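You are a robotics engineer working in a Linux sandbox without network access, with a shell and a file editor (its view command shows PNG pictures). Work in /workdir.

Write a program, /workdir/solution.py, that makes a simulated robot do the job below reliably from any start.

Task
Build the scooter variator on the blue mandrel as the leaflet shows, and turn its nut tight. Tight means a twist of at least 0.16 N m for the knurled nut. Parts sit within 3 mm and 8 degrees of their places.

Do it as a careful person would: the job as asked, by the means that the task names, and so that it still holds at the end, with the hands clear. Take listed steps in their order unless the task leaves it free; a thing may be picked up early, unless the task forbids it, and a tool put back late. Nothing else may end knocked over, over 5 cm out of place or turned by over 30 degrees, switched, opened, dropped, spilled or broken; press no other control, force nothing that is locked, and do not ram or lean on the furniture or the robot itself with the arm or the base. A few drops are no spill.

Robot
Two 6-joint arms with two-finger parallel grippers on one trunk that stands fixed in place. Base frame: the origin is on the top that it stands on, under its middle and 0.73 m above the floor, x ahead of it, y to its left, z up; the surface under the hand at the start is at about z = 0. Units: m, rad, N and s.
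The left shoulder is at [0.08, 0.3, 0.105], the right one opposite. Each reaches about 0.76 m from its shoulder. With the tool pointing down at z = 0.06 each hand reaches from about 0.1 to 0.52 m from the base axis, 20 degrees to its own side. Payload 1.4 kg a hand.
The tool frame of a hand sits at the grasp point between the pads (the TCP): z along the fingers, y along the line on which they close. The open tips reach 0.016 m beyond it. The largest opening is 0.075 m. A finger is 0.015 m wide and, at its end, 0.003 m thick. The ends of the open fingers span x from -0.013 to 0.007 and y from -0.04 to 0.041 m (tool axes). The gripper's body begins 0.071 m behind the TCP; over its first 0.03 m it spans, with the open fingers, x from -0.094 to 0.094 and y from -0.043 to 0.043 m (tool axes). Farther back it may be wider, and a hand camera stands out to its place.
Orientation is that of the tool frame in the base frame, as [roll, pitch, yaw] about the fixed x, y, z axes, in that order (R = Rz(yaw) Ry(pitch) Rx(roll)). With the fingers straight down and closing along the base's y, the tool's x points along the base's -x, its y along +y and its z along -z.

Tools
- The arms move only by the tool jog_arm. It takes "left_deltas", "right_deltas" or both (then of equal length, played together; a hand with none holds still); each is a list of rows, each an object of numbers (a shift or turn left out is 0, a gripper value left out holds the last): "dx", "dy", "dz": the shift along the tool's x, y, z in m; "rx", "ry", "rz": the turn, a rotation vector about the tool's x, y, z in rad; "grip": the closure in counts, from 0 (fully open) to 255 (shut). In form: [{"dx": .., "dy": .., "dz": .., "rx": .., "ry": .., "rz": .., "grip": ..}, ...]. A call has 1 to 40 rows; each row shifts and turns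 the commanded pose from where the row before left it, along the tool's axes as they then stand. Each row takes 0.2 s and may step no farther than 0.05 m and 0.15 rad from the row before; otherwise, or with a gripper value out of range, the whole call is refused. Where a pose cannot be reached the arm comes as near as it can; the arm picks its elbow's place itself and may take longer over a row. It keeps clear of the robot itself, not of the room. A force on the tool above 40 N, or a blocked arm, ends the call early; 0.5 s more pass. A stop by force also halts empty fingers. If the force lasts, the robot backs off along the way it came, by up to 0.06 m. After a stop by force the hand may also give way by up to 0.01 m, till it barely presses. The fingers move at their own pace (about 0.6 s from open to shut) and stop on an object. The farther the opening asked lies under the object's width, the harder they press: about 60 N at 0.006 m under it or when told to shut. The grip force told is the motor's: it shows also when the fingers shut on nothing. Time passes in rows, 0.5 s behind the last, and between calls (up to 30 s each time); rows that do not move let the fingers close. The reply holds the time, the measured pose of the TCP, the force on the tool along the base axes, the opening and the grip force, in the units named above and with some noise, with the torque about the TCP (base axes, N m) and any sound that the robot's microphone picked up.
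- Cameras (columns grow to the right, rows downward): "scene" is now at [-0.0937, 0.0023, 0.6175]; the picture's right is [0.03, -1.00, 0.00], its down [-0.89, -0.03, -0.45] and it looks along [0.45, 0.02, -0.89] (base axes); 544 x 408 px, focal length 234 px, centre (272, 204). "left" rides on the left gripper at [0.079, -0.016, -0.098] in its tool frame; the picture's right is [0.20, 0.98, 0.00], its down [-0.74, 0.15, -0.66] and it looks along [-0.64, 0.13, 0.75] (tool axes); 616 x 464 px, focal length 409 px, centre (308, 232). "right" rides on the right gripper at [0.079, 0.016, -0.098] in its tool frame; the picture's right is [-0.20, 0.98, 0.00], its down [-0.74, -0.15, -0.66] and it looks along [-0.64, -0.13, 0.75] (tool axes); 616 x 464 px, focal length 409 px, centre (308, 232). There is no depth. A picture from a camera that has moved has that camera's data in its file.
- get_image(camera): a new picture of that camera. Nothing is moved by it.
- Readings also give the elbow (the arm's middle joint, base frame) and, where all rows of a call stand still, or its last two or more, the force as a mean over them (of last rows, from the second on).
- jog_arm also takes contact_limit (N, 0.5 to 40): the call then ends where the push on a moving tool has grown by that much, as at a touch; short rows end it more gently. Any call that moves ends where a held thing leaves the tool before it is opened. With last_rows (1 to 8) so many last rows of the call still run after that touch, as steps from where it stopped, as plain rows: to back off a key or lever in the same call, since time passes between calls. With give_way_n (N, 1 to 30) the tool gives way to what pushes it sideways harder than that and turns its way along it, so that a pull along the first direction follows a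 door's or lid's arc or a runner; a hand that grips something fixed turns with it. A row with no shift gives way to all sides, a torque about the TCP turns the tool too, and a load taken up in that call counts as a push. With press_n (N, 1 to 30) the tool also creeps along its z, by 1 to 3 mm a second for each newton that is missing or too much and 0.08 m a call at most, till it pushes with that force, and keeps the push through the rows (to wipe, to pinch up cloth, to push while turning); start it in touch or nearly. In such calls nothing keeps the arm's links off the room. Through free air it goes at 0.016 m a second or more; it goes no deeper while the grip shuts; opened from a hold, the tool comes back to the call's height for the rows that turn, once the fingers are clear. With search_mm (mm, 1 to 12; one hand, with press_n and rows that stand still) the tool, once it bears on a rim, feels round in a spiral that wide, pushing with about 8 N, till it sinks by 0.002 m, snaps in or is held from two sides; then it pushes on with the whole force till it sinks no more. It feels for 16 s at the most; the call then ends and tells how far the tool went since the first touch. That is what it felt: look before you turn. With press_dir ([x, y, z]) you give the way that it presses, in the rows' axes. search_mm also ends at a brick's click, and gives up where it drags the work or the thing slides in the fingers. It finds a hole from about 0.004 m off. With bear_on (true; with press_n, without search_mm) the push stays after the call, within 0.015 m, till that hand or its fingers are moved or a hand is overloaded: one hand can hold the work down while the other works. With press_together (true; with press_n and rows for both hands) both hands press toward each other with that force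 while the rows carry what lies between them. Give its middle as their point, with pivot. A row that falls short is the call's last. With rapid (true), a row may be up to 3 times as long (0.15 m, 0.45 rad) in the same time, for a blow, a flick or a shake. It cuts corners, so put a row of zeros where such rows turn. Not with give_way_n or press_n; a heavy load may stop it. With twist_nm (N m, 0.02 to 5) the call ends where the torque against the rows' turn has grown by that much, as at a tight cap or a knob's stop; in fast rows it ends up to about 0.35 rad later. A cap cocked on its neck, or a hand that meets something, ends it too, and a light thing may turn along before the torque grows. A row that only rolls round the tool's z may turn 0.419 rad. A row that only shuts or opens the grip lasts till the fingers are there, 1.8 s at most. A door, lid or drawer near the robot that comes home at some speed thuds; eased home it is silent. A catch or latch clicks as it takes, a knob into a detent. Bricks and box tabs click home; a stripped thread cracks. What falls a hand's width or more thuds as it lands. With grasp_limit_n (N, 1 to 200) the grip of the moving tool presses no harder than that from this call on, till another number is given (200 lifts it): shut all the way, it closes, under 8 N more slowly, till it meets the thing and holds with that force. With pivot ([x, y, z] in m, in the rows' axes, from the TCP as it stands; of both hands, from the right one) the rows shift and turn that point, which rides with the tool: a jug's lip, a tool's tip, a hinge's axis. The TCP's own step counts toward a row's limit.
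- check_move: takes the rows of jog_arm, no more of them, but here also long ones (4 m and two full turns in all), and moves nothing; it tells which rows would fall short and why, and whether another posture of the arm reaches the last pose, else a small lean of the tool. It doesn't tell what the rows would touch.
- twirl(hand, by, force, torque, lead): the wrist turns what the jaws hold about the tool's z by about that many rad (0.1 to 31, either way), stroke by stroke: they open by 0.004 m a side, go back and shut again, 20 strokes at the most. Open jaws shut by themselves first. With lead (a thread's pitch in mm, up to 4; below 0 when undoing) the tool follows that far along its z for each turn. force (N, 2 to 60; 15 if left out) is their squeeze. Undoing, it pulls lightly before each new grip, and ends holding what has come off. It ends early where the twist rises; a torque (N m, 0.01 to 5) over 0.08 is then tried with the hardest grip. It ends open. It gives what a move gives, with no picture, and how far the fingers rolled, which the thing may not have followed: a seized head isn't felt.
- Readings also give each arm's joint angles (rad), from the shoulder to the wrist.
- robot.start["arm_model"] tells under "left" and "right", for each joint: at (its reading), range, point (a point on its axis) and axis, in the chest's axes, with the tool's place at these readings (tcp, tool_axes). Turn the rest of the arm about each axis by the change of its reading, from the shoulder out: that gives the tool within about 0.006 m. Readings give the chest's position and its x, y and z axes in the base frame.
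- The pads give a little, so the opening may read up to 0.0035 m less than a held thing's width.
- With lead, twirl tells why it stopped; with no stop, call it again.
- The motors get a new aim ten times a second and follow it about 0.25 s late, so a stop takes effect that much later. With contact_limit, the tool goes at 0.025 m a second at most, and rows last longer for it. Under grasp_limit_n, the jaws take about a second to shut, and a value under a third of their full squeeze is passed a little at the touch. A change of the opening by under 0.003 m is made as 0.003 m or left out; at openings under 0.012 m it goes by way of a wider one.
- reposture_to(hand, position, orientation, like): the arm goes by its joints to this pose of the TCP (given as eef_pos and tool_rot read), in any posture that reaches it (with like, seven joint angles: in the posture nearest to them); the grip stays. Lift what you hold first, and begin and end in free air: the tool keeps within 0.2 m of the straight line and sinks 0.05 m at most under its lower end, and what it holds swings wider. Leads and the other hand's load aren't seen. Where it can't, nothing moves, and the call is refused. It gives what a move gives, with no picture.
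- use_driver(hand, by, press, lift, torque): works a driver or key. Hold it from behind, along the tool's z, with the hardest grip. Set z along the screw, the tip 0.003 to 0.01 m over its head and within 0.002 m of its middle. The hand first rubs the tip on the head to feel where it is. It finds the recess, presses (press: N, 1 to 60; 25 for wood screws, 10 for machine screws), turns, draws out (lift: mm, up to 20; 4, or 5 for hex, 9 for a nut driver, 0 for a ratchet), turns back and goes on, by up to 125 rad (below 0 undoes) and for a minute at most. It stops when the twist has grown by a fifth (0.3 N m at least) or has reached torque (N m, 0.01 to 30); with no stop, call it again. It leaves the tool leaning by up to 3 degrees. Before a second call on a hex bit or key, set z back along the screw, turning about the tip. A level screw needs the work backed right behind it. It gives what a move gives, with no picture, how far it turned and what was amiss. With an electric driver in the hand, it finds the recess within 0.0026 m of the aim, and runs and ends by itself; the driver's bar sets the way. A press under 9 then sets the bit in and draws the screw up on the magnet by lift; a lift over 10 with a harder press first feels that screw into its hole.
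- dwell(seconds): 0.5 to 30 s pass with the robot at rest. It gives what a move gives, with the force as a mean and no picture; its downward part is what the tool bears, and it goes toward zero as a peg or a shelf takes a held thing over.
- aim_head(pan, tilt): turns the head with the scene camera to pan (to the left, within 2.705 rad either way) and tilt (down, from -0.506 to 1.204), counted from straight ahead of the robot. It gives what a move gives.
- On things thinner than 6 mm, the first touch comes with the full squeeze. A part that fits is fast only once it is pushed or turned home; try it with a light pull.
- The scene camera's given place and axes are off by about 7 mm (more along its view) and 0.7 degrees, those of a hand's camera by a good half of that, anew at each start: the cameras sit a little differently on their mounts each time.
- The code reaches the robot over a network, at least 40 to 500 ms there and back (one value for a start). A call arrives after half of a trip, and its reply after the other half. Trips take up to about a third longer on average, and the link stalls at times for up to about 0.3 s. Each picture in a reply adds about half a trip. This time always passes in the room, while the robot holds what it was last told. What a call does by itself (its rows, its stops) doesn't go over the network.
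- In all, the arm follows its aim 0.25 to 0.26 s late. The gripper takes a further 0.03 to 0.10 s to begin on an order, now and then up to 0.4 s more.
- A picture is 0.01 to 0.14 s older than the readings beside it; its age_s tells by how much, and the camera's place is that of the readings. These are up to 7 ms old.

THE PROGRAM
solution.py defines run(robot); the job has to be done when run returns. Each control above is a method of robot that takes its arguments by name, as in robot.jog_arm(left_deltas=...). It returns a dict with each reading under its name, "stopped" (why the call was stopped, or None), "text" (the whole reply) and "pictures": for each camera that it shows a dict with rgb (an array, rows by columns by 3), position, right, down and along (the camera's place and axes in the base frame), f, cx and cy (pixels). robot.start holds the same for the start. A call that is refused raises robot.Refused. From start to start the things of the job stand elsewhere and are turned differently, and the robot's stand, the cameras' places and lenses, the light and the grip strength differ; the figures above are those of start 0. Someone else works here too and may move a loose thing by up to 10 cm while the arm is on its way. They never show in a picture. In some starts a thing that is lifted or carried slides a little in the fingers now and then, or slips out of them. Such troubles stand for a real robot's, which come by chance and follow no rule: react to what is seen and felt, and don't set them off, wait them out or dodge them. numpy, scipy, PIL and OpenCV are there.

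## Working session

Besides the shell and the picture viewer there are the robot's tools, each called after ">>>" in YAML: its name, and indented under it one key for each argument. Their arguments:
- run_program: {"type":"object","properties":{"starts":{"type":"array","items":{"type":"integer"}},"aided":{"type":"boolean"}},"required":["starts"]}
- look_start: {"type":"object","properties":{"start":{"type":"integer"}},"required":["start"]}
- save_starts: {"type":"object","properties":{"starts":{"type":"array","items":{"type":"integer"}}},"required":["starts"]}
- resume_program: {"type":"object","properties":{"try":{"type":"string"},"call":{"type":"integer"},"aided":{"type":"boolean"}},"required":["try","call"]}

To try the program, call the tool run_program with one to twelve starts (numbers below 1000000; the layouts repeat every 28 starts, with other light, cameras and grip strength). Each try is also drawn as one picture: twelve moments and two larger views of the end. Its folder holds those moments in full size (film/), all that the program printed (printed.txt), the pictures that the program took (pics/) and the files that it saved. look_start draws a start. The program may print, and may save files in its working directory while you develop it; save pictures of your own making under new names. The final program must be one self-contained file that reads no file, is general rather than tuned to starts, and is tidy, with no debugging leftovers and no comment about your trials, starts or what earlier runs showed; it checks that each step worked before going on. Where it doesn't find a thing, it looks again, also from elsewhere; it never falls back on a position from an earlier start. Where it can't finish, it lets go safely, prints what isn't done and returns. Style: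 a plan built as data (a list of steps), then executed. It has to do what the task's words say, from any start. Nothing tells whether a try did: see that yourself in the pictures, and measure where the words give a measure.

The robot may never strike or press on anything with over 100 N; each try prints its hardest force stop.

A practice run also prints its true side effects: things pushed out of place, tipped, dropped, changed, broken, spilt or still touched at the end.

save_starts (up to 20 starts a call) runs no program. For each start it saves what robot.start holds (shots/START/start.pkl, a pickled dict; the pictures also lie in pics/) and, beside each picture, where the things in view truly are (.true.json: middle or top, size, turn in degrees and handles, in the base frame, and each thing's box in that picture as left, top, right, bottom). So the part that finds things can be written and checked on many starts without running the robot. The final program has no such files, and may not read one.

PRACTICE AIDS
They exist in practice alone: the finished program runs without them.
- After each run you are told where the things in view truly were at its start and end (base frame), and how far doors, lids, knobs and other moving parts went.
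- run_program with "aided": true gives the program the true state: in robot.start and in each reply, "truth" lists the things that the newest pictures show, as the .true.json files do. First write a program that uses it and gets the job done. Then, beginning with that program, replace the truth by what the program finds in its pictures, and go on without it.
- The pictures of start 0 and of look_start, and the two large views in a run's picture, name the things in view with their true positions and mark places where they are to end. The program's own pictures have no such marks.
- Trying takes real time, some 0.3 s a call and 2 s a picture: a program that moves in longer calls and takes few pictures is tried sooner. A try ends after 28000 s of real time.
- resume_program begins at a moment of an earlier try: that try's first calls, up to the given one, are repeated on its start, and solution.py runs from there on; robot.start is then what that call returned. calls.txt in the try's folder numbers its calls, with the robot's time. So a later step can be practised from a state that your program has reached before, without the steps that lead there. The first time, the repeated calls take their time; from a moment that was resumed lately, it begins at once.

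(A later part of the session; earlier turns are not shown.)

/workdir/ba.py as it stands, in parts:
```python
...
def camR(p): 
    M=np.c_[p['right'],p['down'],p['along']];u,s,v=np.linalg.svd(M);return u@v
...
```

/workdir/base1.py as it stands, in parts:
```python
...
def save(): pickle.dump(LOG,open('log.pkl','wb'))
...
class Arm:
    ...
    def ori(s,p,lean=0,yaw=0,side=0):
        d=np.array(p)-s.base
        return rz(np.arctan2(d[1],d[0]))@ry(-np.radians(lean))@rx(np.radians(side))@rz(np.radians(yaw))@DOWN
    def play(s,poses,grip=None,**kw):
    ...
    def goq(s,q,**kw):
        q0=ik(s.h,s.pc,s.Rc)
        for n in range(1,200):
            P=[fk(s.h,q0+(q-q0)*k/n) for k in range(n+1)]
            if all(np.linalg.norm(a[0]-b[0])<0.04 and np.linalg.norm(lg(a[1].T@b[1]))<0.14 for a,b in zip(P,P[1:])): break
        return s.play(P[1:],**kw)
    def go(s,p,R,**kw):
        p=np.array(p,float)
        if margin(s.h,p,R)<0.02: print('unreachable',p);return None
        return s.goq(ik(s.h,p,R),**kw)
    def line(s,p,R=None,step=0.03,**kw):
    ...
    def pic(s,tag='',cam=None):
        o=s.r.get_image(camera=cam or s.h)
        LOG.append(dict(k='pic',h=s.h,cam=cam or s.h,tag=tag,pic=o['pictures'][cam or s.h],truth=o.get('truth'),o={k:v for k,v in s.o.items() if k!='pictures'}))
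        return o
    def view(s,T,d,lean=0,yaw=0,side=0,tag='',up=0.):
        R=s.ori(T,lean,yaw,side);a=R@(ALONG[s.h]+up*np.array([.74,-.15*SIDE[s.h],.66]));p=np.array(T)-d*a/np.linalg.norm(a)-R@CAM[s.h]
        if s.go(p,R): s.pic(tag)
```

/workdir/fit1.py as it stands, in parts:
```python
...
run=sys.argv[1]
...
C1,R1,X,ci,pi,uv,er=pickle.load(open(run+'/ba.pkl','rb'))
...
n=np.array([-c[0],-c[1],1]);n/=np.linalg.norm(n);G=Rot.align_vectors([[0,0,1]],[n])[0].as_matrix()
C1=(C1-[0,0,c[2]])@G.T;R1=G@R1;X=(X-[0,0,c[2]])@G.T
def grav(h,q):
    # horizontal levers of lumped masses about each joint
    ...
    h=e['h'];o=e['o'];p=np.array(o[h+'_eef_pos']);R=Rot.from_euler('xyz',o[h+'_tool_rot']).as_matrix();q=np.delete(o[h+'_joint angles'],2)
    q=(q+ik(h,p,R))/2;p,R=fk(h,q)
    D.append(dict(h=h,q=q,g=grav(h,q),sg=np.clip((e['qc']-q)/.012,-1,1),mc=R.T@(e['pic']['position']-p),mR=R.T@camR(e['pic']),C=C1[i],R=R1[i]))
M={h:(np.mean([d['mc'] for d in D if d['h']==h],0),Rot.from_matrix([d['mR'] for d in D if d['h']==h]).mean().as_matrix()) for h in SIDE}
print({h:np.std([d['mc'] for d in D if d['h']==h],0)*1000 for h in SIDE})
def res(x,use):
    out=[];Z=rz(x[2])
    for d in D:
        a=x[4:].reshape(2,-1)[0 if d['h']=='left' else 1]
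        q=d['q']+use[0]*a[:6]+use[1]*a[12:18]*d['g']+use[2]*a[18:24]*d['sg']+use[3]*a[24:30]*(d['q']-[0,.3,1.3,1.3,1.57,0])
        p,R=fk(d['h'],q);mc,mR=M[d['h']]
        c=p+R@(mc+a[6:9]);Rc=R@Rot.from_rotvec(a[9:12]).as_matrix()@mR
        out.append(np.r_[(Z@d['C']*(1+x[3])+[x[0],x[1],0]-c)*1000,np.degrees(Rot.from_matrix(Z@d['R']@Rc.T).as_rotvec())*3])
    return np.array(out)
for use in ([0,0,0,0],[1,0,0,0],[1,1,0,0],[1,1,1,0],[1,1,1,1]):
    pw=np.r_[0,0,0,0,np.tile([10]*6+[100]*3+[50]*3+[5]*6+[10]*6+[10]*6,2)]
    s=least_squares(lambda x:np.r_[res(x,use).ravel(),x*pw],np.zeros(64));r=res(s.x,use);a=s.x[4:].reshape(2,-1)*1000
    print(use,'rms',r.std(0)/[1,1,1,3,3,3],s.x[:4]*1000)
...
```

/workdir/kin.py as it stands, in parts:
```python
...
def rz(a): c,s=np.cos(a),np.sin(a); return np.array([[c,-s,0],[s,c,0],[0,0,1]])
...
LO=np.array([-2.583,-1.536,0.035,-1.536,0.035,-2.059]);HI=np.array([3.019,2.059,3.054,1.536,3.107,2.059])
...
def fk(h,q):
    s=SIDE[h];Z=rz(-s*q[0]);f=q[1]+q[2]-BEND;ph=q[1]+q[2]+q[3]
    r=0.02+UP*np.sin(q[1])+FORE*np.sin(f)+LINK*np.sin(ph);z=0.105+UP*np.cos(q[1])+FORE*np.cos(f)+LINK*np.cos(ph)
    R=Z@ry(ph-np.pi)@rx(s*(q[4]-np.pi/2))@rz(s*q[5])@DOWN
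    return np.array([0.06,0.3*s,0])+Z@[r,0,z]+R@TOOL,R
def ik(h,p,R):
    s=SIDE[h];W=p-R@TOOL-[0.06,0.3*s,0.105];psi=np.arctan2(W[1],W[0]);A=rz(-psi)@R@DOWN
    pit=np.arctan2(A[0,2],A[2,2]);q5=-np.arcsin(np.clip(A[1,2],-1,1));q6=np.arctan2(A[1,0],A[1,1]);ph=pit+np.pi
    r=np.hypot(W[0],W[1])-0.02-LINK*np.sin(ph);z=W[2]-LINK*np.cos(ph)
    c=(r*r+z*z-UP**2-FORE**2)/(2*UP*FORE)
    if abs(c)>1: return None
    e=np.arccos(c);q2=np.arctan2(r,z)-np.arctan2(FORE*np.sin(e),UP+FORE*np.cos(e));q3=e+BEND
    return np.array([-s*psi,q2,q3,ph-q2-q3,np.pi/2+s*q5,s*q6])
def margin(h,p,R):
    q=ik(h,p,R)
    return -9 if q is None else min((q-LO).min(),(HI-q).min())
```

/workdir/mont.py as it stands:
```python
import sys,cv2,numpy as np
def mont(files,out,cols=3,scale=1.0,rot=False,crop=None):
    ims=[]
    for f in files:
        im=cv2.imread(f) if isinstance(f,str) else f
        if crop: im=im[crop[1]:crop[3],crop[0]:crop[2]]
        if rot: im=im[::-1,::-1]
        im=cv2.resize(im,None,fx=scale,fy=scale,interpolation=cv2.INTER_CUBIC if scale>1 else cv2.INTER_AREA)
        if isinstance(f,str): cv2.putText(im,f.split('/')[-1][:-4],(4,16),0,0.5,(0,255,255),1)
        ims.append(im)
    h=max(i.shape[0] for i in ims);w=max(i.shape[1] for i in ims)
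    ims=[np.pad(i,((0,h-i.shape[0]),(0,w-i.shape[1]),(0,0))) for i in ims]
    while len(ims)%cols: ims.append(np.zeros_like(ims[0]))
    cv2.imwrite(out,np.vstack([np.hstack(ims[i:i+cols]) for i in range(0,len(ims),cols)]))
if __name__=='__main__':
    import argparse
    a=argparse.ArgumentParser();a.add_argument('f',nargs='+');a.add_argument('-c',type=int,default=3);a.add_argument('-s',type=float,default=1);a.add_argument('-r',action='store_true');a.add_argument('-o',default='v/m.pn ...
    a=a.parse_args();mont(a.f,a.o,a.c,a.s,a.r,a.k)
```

```bash
cd /workdir; python3 - <<'E'
import re
s=open('fit1.py').read()
s=s.replace("""    q=(q+ik(h,p,R))/2;p,R=fk(h,q)
""","""    c0=S0['pictures'][h];R0=Rot.from_euler('xyz',S0[h+'_tool_rot']).as_matrix();mc=R0.T@(c0['position']-S0[h+'_eef_pos']);mR=R0.T@camR(c0)
    R=camR(e['pic'])@mR.T;p=e['pic']['position']-R@mc;q2=ik(h,p,R);DQ.append((q2-q)*np.sign(e['qc']-q)*1000);q=q2
""").replace("D=[]\n","D=[];DQ=[];S0=pickle.load(open('shots/%s/start.pkl'%run.split('start')[1],'rb'))\n").replace("def res(x,use)","print(np.mean(DQ,0),np.max(DQ,0))\ndef res(x,use)")
# free gauge instead of the bench plane
s=s.replace("C1=(C1-[0,0,c[2]])@G.T;R1=G@R1;X=(X-[0,0,c[2]])@G.T\n","")
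s=s.replace("Z=rz(x[2])","Z=Rot.from_rotvec([x[-3],x[-2],x[2]]).as_matrix()").replace("[x[0],x[1],0]-c","[x[0],x[1],x[-1]]-c").replace("x[4:].reshape","x[4:64].reshape").replace("np.zeros(64)","np.zeros(67)").replace("[10]*6,2)]","[10]*6,2),0,0,0]")
s=s[:s.index("Xw=")]+"""x=s.x;Z=Rot.from_rotvec([x[-3],x[-2],x[2]]).as_matrix();W=lambda a:a@Z.T*(1+x[3])+[x[0],x[1],x[-1]]
Xw=W(X);B=Xw[(Xw[:,0]<.45)&(cnt>=3)];print(np.histogram(B[:,2]*1000,np.arange(-20,30,2)))
pickle.dump((W(C1),Z@R1,Xw,good),open(run+'/world.pkl','wb'))
for d,rr in zip(D,r): print(d['h'][0],rr/[1,1,1,3,3,3])
"""
open('fit1.py','w').write(s)
E
python3 fit1.py runs/004_start0 | head -44
```

```text
plane [-10.29  19.59  17.9 ] 20 117
{'left': array([0., 0., 0.]), 'right': array([0., 0., 0.])}
[ 0.13  0.69  2.91  4.73  6.29 12.66] [ 3.69  7.18 20.29 18.82 25.76 26.88]
[0, 0, 0, 0] rms [3.79 2.95 2.9  1.4  1.7  0.99] [ -2.56 -10.95  11.96  10.45]
   off [ 0. -0. -0.  0. -0.  0.] mount [  0.74   2.47   7.81  22.63  62.16 -35.28] grav [ 0.  0.  0. -0. -0.  0.] back [ 0.  0.  0. -0.  0.  0.] gain [-0. -0.  0. -0.  0.  0.]
   off [-0. -0.  0. -0. -0. -0.] mount [ -2.14  -3.26 -12.87   1.1  -58.51 -53.03] grav [-0.  0.  0. -0. -0. -0.] back [-0. -0.  0. -0.  0.  0.] gain [ 0. -0.  0. -0.  0. -0.]
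[1, 0, 0, 0] rms [0.54 0.69 0.83 0.23 0.21 0.28] [ 1.43  8.49 41.18  9.01]
   off [-70.21   0.12   8.66  63.07 -23.99 -13.58] mount [-1.97  2.92  3.45 -0.78  5.67 -0.74] grav [-0.  0. -0.  0.  0. -0.] back [ 0. -0.  0.  0. -0.  0.] gain [ 0.  0. -0.  0. -0. -0.]
   off [ 62.43   7.21 -24.22 -77.13  -1.   -18.37] mount [ 0.32 -1.67 -6.09  0.36  4.01  0.1 ] grav [-0. -0.  0.  0.  0.  0.] back [ 0.  0. -0.  0. -0. -0.] gain [-0. -0. -0. -0. -0. -0.]
[1, 1, 0, 0] rms [0.54 0.57 0.71 0.18 0.19 0.22] [-0.46  8.8  41.7   8.16]
   off [-71.04  -3.46  48.23  51.98 -25.91 -12.72] mount [-1.33  2.96  5.87 -0.99  5.9  -0.84] grav [ -0.     0.81  -5.64  15.99  36.43 240.53] back [-0.  0.  0.  0.  0. -0.] gain [ 0.  0. -0.  0. -0. -0.]
   off [ 62.33  -0.33 -27.42 -91.97  -4.14 -17.02] mount [ 0.5  -1.62 -4.49  0.54  6.34  0.15] grav [-0.    0.94  3.77  9.59 28.72 58.97] back [-0. -0.  0. -0. -0.  0.] gain [-0.  0.  0.  0.  0. -0.]
[1, 1, 1, 0] rms [0.43 0.51 0.6  0.12 0.14 0.08] [ 0.13  8.9  40.99  7.49]
   off [-71.56  -4.24  36.52  52.74 -25.3  -14.85] mount [-1.9   2.58  4.56 -0.24  6.56 -0.53] grav [ 0.    1.06 -3.45 10.71 21.29 91.48] back [-4.38 -2.54 -1.51 -0.75 -3.07 -2.73] gain [ 0.  0. -0. -0. -0. -0.]
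   off [ 63.31   3.8  -28.31 -88.68  -3.75 -15.11] mount [ 0.47 -1.82 -5.7   1.3   6.44  0.32] grav [  0.     0.54   3.38   2.2   19.22 -32.03] back [-3.56  0.21 -0.68 -1.63 -3.15 -4.23] gain [-0.  0. -0.  0.  0.  0.]
[1, 1, 1, 1] rms [0.35 0.47 0.54 0.12 0.14 0.09] [ 0.36  9.24 42.41  5.65]
   off [-71.57  14.54   5.06  54.86 -25.3  -13.97] mount [-2.17  2.73  4.33 -0.57  5.84 -0.62] grav [-0.   -1.89  3.81  5.26  3.71 54.93] back [-4.05 -2.15 -0.65 -1.19 -3.18 -2.71] gain [ -0.86  16.44 -15.84  -8.7   -9.63  -1.35]
   off [ 67.71  28.95 -40.92 -82.54  -3.08 -13.79] mount [ 0.03 -1.88 -4.83  0.85  4.08  0.37] grav [ -0.    -2.59   5.32  -3.25 -18.18   2.96] back [-3.47  0.31 -0.34 -1.22 -3.13 -3.93] gain [ -3.14  22.13  -4.57 -12.66 -21.05   1.23]
[ 0.    4.51  5.39  0.52 -0.02 -0.  ] [0.   1.38 0.17 0.16 0.11 0.02]
(array([ 0,  0,  0,  0,  0,  0,  0,  0,  2, 15, 14,  4,  8, 18, 11,  8,  6, 15, 12,  0,  1,  0,  0,  0]), array([-20, -18, -16, -14, -12, -10,  -8,  -6,  -4,  -2,   0,   2,   4,   6,   8,  10,  12,  14,  16,  18,  20,  22,  24,  26,  28]))
l [ 0.49 -0.16  0.56  0.    0.08  0.01]
l [ 0.04  0.29 -0.01 -0.22  0.08  0.09]
l [ 0.15 -0.91  0.29  0.11  0.14 -0.1 ]
l [-0.07  0.2  -0.43 -0.12  0.09 -0.09]
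l [-0.65 -0.41  0.21  0.21 -0.   -0.09]
l [-0.25  0.2  -0.66  0.25 -0.24  0.11]
l [-0.14  0.39  0.06  0.16 -0.01  0.08]
l [-0.5   0.23  0.06  0.07 -0.08 -0.05]
l [ 0.34  0.3   0.34  0.04 -0.09  0.09]
l [-0.88  0.52 -1.12 -0.03 -0.54 -0.04]
l [0.35 0.39 0.24 0.   0.05 0.09]
l [-0.14 -0.17 -0.66 -0.    0.23 -0.05]
l [-0.38  0.37 -0.07 -0.12 -0.17 -0.  ]
l [-0.15  0.26 -0.04  0.11 -0.1   0.15]
l [-0.1  -0.64  0.03  0.17  0.07 -0.09]
l [ 0.58 -0.52  0.44  0.05 -0.1  -0.06]
l [ 0.17 -1.11  0.94 -0.08  0.14  0.07]
l [ 0.25 -0.01 -0.22 -0.04 -0.01  0.15]
l [ 0.55  0.39 -0.07  0.07 -0.13  0.02]
l [-0.22  0.6   0.46 -0.    0.27 -0.1 ]
l [ 0.26 -0.52 -0.54  0.1  -0.09 -0.06]
l [-0.07  0.09  0.26  0.11  0.11  0.04]
l [ 0.38  0.39 -0.35  0.08  0.01 -0.06]
r [ 0.02 -1.32 -0.97  0.14  0.16 -0.03]
```

```bash
cd /workdir; python3 - <<'E'
s=open('base1.py').read()
s=s.replace("LOG=[]","LOG=[]\nOFF={'left':np.array([-70.2,0.1,8.7,63,-24,-13.6])/1e3,'right':np.array([62.4,7.2,-24.2,-77.1,-1,-18.4])/1e3}")
s=s.replace("""        if margin(s.h,p,R)<0.02: print('unreachable',p);return None
        return s.goq(ik(s.h,p,R),**kw)""","""        q=ik(s.h,p,R)
        if q is None or min((q-OFF[s.h]-LO).min(),(HI-q+OFF[s.h]).min())<0.02: print('unreachable',p,q);return None
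        return s.goq(q-OFF[s.h],**kw)""")
s=s.replace("        return s.play(P[1:],**kw)","        return s.play(P[1:]+P[-1:]*3,**kw)")
s=s.replace("        if s.go(p,R): s.pic(tag)","""        if via:
            pv=fk(s.h,ik(s.h,s.pc,s.Rc)+OFF[s.h])[0];pv[2]=.18;s.go(pv,s.ori(pv,25));pv=p.copy();pv[2]=.18;s.go(pv,s.ori(pv,25))
        if s.go(p,R): s.pic(tag)""").replace("up=0.):","up=0.,via=False):")
open('base1.py','w').write(s)
E
cat kin.py base1.py > solution.py; cat >> solution.py <<'E'
def run(robot):
    t0=time.time()
    L = Arm(robot, 'left'); R = Arm(robot, 'right')
    T=[.237,.26,.025]
    L.view(T,.2,-35,0,tag='sl',via=True);L.view(T,.17,-35,0,tag='sl');L.view(T,.17,-10,40,tag='sl');L.view(T,.17,-10,-50,tag='sl')
    L.view(T,.19,0,90,25,tag='sl');L.view(T,.19,0,-90,-25,tag='sl')
    T=[.347,.294,.02];L.view(T,.16,-30,0,tag='boss',via=True);L.view(T,.16,0,90,25,tag='boss')
    T=[.402,.12,.036];L.view(T,.21,35,0,tag='fp',via=True);L.view(T,.21,42,0,tag='fp');L.view(T,.19,-20,0,tag='fp',via=True)
    T=[.25,.141,.017];L.view(T,.16,-25,0,tag='shim',via=True);L.view(T,.16,10,0,tag='shim')
    T=[.275,.045,.09];L.view(T,.2,35,0,tag='ma',via=True);L.view([.275,.045,.12],.18,45,0,tag='ma');L.view([.275,.045,.12],.18,0,0,tag='ma')
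    for y,z in ((.10,.12),(.03,.12),(-.03,.12),(-.03,.06)):
        L.view([.5,y,z],.19,22,0,tag='leaf',via=y==.10)
    p=np.array([.25,.36,.2]);L.go(p,L.ori(p,15))
    T=[.359,-.176,.008];R.view(T,.17,-35,0,tag='ramp',via=True);R.view(T,.19,25,0,tag='ramp')
    T=[.116,-.116,.008];R.view(T,.15,-35,0,tag='slide',via=True);R.view(T,.16,0,0,tag='slide');R.view(T,.17,0,90,25,tag='slide');R.view(T,.17,0,-90,-25,tag='slide');R.view(T,.17,0,-45,-15,tag='slide')
    T=[.255,-.25,.008];R.view(T,.16,-35,0,tag='nut',via=True);R.view(T,.16,0,90,20,tag='nut')
    T=[.153,-.017,.008];R.view(T,.16,-25,0,tag='sp',via=True)
    T=[.25,-.14,.008];R.view(T,.18,0,90,10,tag='rack',via=True)
    p=np.array([.25,-.25,.2]);R.go(p,R.ori(p,15))
    for g in (0,100,170,220,255):
        R.play([(R.pc,R.Rc)]*4,grip=g);R.pic('grip');print(g,R.o['right_finger_gap'])
    save();print(time.time()-t0)
E
```

```text
(no output)
```

>>> run_program:
  starts: [0]

```text
start 0: the program ran to its end; ended at 144 s after 84 calls; force stops 1, the hardest at 40 N; side effects: none; picture: runs/005_start0/film.png
truly, at the start (base frame, m): blue mandrel middle [0.275, 0.045, 0.065], turned -90.0 degrees; finned fixed pulley middle [0.402, 0.12, 0.036], turned -93.0 degrees; brass shim middle [0.25, 0.141, 0.017], turned -88.0 degrees; steel boss middle [0.347, 0.294, 0.017], turned -45.0 degrees; sliding pulley middle [0.237, 0.26, 0.024], turned -3.0 degrees; orange roller middle [0.42, -0.02, 0.01], turned 79.0 degrees; orange roller middle [0.016, -0.137, 0.01], turned 27.0 degrees; orange roller middle [0.27, -0.094, 0.01], turned 146.0 degrees; orange roller middle [0.076, -0.026, 0.01], turned 45.0 degrees; orange roller middle [0.117, -0.163, 0.01], turned 153.0 degrees; orange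 roller middle [0.281, -0.038, 0.01], turned 26.0 degrees; gold ramp plate middle [0.359, -0.176, 0.009], turned 114.0 degrees; white slide middle [0.361, 0.0, 0.009], turned 108.0 degrees; white slide middle [0.116, -0.116, 0.009], turned -112.0 degrees; white slide middle [0.448, 0.03, 0.009], turned -6.0 degrees; dark spacer middle [0.153, -0.017, 0.005], turned 89.0 degrees
truly, at the end (base frame, m): blue mandrel middle [0.275, 0.045, 0.065], turned -90.0 degrees; finned fixed pulley middle [0.402, 0.12, 0.036], turned -93.0 degrees; brass shim middle [0.25, 0.141, 0.017], turned -88.0 degrees; steel boss middle [0.436, 0.254, 0.017], turned -47.0 degrees; sliding pulley middle [0.238, 0.261, 0.024], turned -10.0 degrees; orange roller middle [0.42, -0.02, 0.01], turned 79.0 degrees; orange roller middle [0.016, -0.137, 0.01], turned 27.0 degrees; orange roller middle [0.27, -0.094, 0.01], turned 146.0 degrees; orange roller middle [0.073, -0.029, 0.01], turned 45.0 degrees; orange roller middle [0.08, -0.15, 0.01], turned 113.0 degrees; orange roller middle [0.281, -0.038, 0.01], turned 26.0 degrees; gold ramp plate middle [0.359, -0.176, 0.009], turned 114.0 degrees; white slide middle [0.361, 0.0, 0.009], turned 108.0 degrees; white slide middle [0.119, -0.117, 0.009], turned -114.0 degrees; white slide middle [0.448, 0.03, 0.009], turned -6.0 degrees; dark spacer middle [0.153, -0.017, 0.005], turned 89.0 degrees
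unreachable [0.2248 0.2519 0.0968] [0.2573 0.3403 1.8164 1.5955 1.5507 0.0287]
unreachable [0.2332 0.2012 0.048 ] [ 0.657  -0.1359  2.2554  1.216   1.9642  2.0443]
unreachable [0.2408 0.3188 0.048 ] [-0.2528 -0.1984  2.3075  1.2426  1.1855 -2.087 ]
unreachable [0.3377 0.2889 0.0516] [0.0341 0.7144 1.3644 1.5864 1.5642 0.0115]
unreachable [0.3757 0.1234 0.0934] [0.5046 0.9723 0.6374 1.8809 1.5639 0.0189]
STOP stopped in row 6 (left hand): the force on the tool passed its limit at 40 N (the readings are from after the stop); the commanded pose is now the measured one
unreachable [ 0.3497 -0.1727  0.0502] [0.4079 0.9838 0.9441 1.8244 1.5623 0.0121]
unreachable [ 0.1443 -0.0266  0.0387] [1.2666 0.6795 1.423  1.4755 1.5652 0.0121]
0 0.075
100 0.0461
170 0.025
220 0.01
255 0.0
179.29745650291443
```

```bash
cd /workdir; cat > pics.py <<'E'
import pickle,sys,numpy as np,cv2
from mont import mont
def load(run): return [e for e in pickle.load(open(run+'/log.pkl','rb')) if e['k']=='pic']
if __name__=='__main__':
    P=load(sys.argv[1]);ims=[]
    for i,e in enumerate(P):
        if e['tag'] in sys.argv[2].split(',') or str(i) in sys.argv[2].split(','):
            im=np.ascontiguousarray(e['pic']['rgb'][::-1,::-1,::-1]);cv2.putText(im,f"{i} {e['tag']}",(4,450),0,.6,(0,255,255),1);ims.append(im)
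    mont(ims,'v/m.png',int(sys.argv[3]),float(sys.argv[4]) if len(sys.argv)>4 else 1)
E
python3 pics.py runs/005_start0 sl 3
```

```text
(no output)
```

View /workdir/v/m.png

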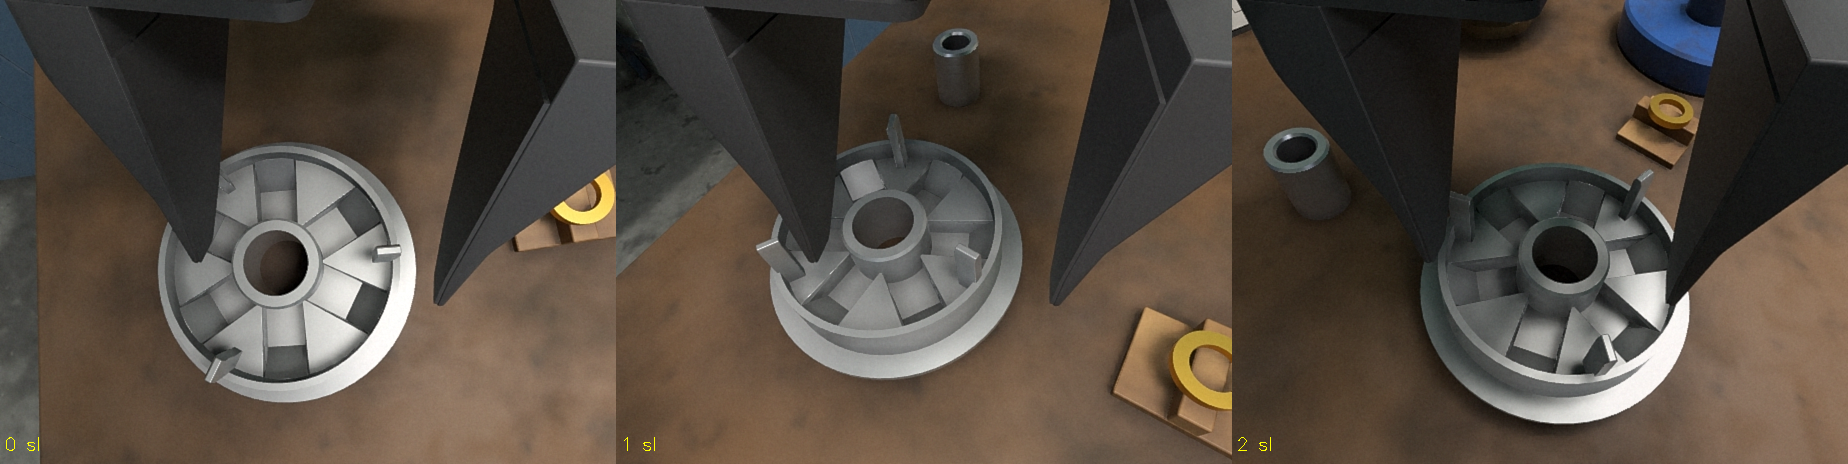

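```bash
cd /workdir; python3 - <<'E'
import pickle
from pics import *
print([(i,e['tag']) for i,e in enumerate(load('runs/005_start0'))])
L=pickle.load(open('runs/005_start0/log.pkl','rb'))
for i,e in enumerate(L):
    if e['k']=='move' and e['o']['stopped']: print(L[i-1]['pc'],e['pc'],e['o']['left_joint angles'],L[i+1].get('tag'))
E
python3 pics.py runs/005_start0 boss,fp,shim,ma 3
```

```text
[(0, 'sl'), (1, 'sl'), (2, 'sl'), (3, 'boss'), (4, 'fp'), (5, 'fp'), (6, 'shim'), (7, 'shim'), (8, 'ma'), (9, 'ma'), (10, 'ma'), (11, 'leaf'), (12, 'leaf'), (13, 'leaf'), (14, 'leaf'), (15, 'ramp'), (16, 'slide'), (17, 'slide'), (18, 'slide'), (19, 'slide'), (20, 'slide'), (21, 'nut'), (22, 'nut'), (23, 'rack'), (24, 'grip'), (25, 'grip'), (26, 'grip'), (27, 'grip'), (28, 'grip')]Traceback (most recent call last):
  File "<stdin>", line 6, in <module>
KeyError: 'pc'
```

View /workdir/v/m.png

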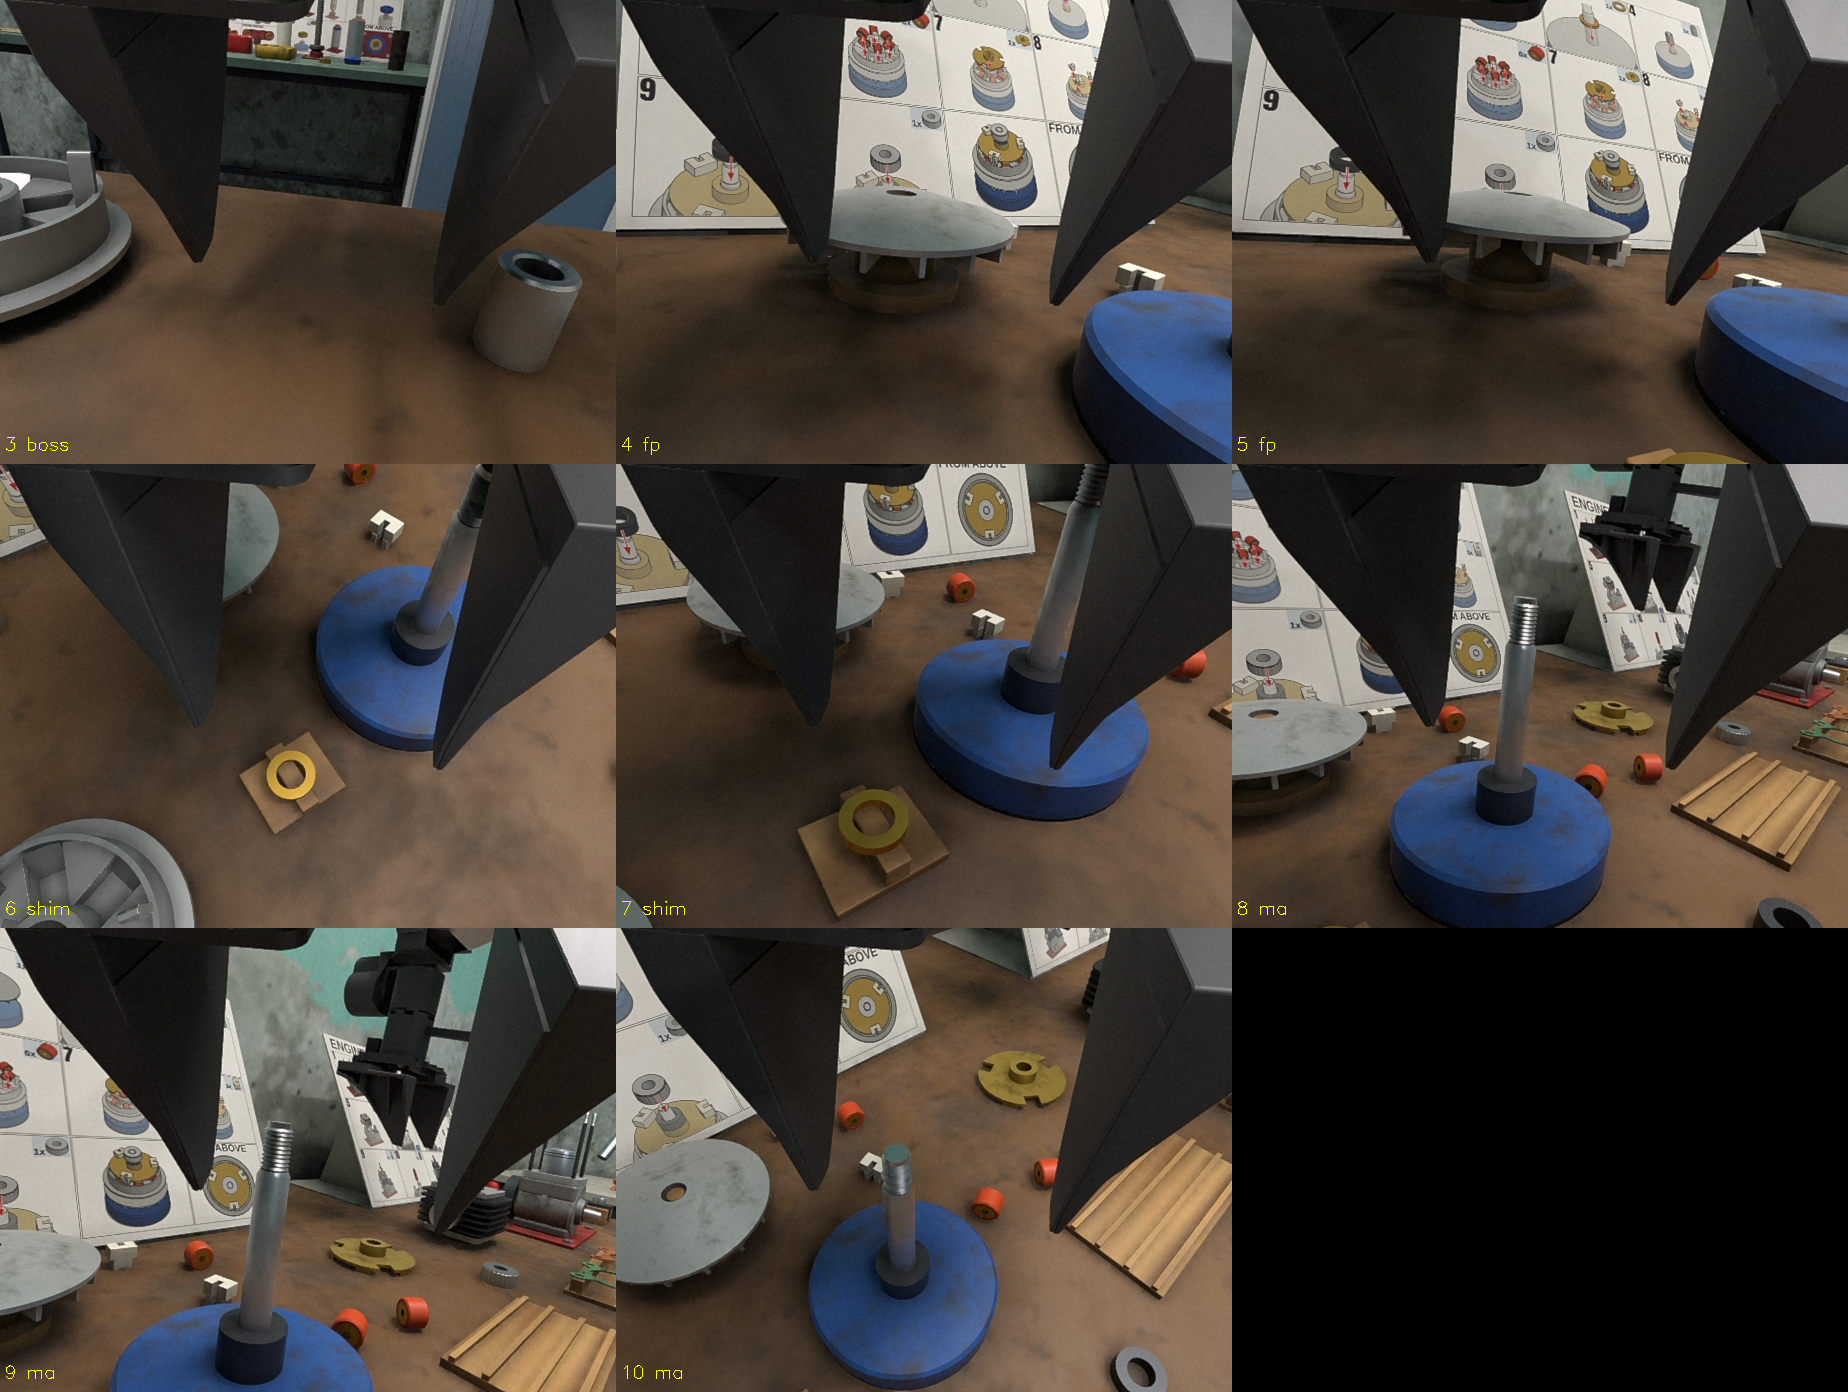

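```bash
cd /workdir; python3 - <<'E'
from pics import *
P=load('runs/005_start0')
up=lambda i:np.ascontiguousarray(P[i]['pic']['rgb'][::-1,::-1,::-1])
mont([up(i) for i in (11,12,13,14,15,26)],'v/m.png',3,1)
mont([up(i)[160:300,235:375] for i in (16,17,18,19,20,21,22)],'v/n.png',4,3)
E
```

```text
(no output)
```

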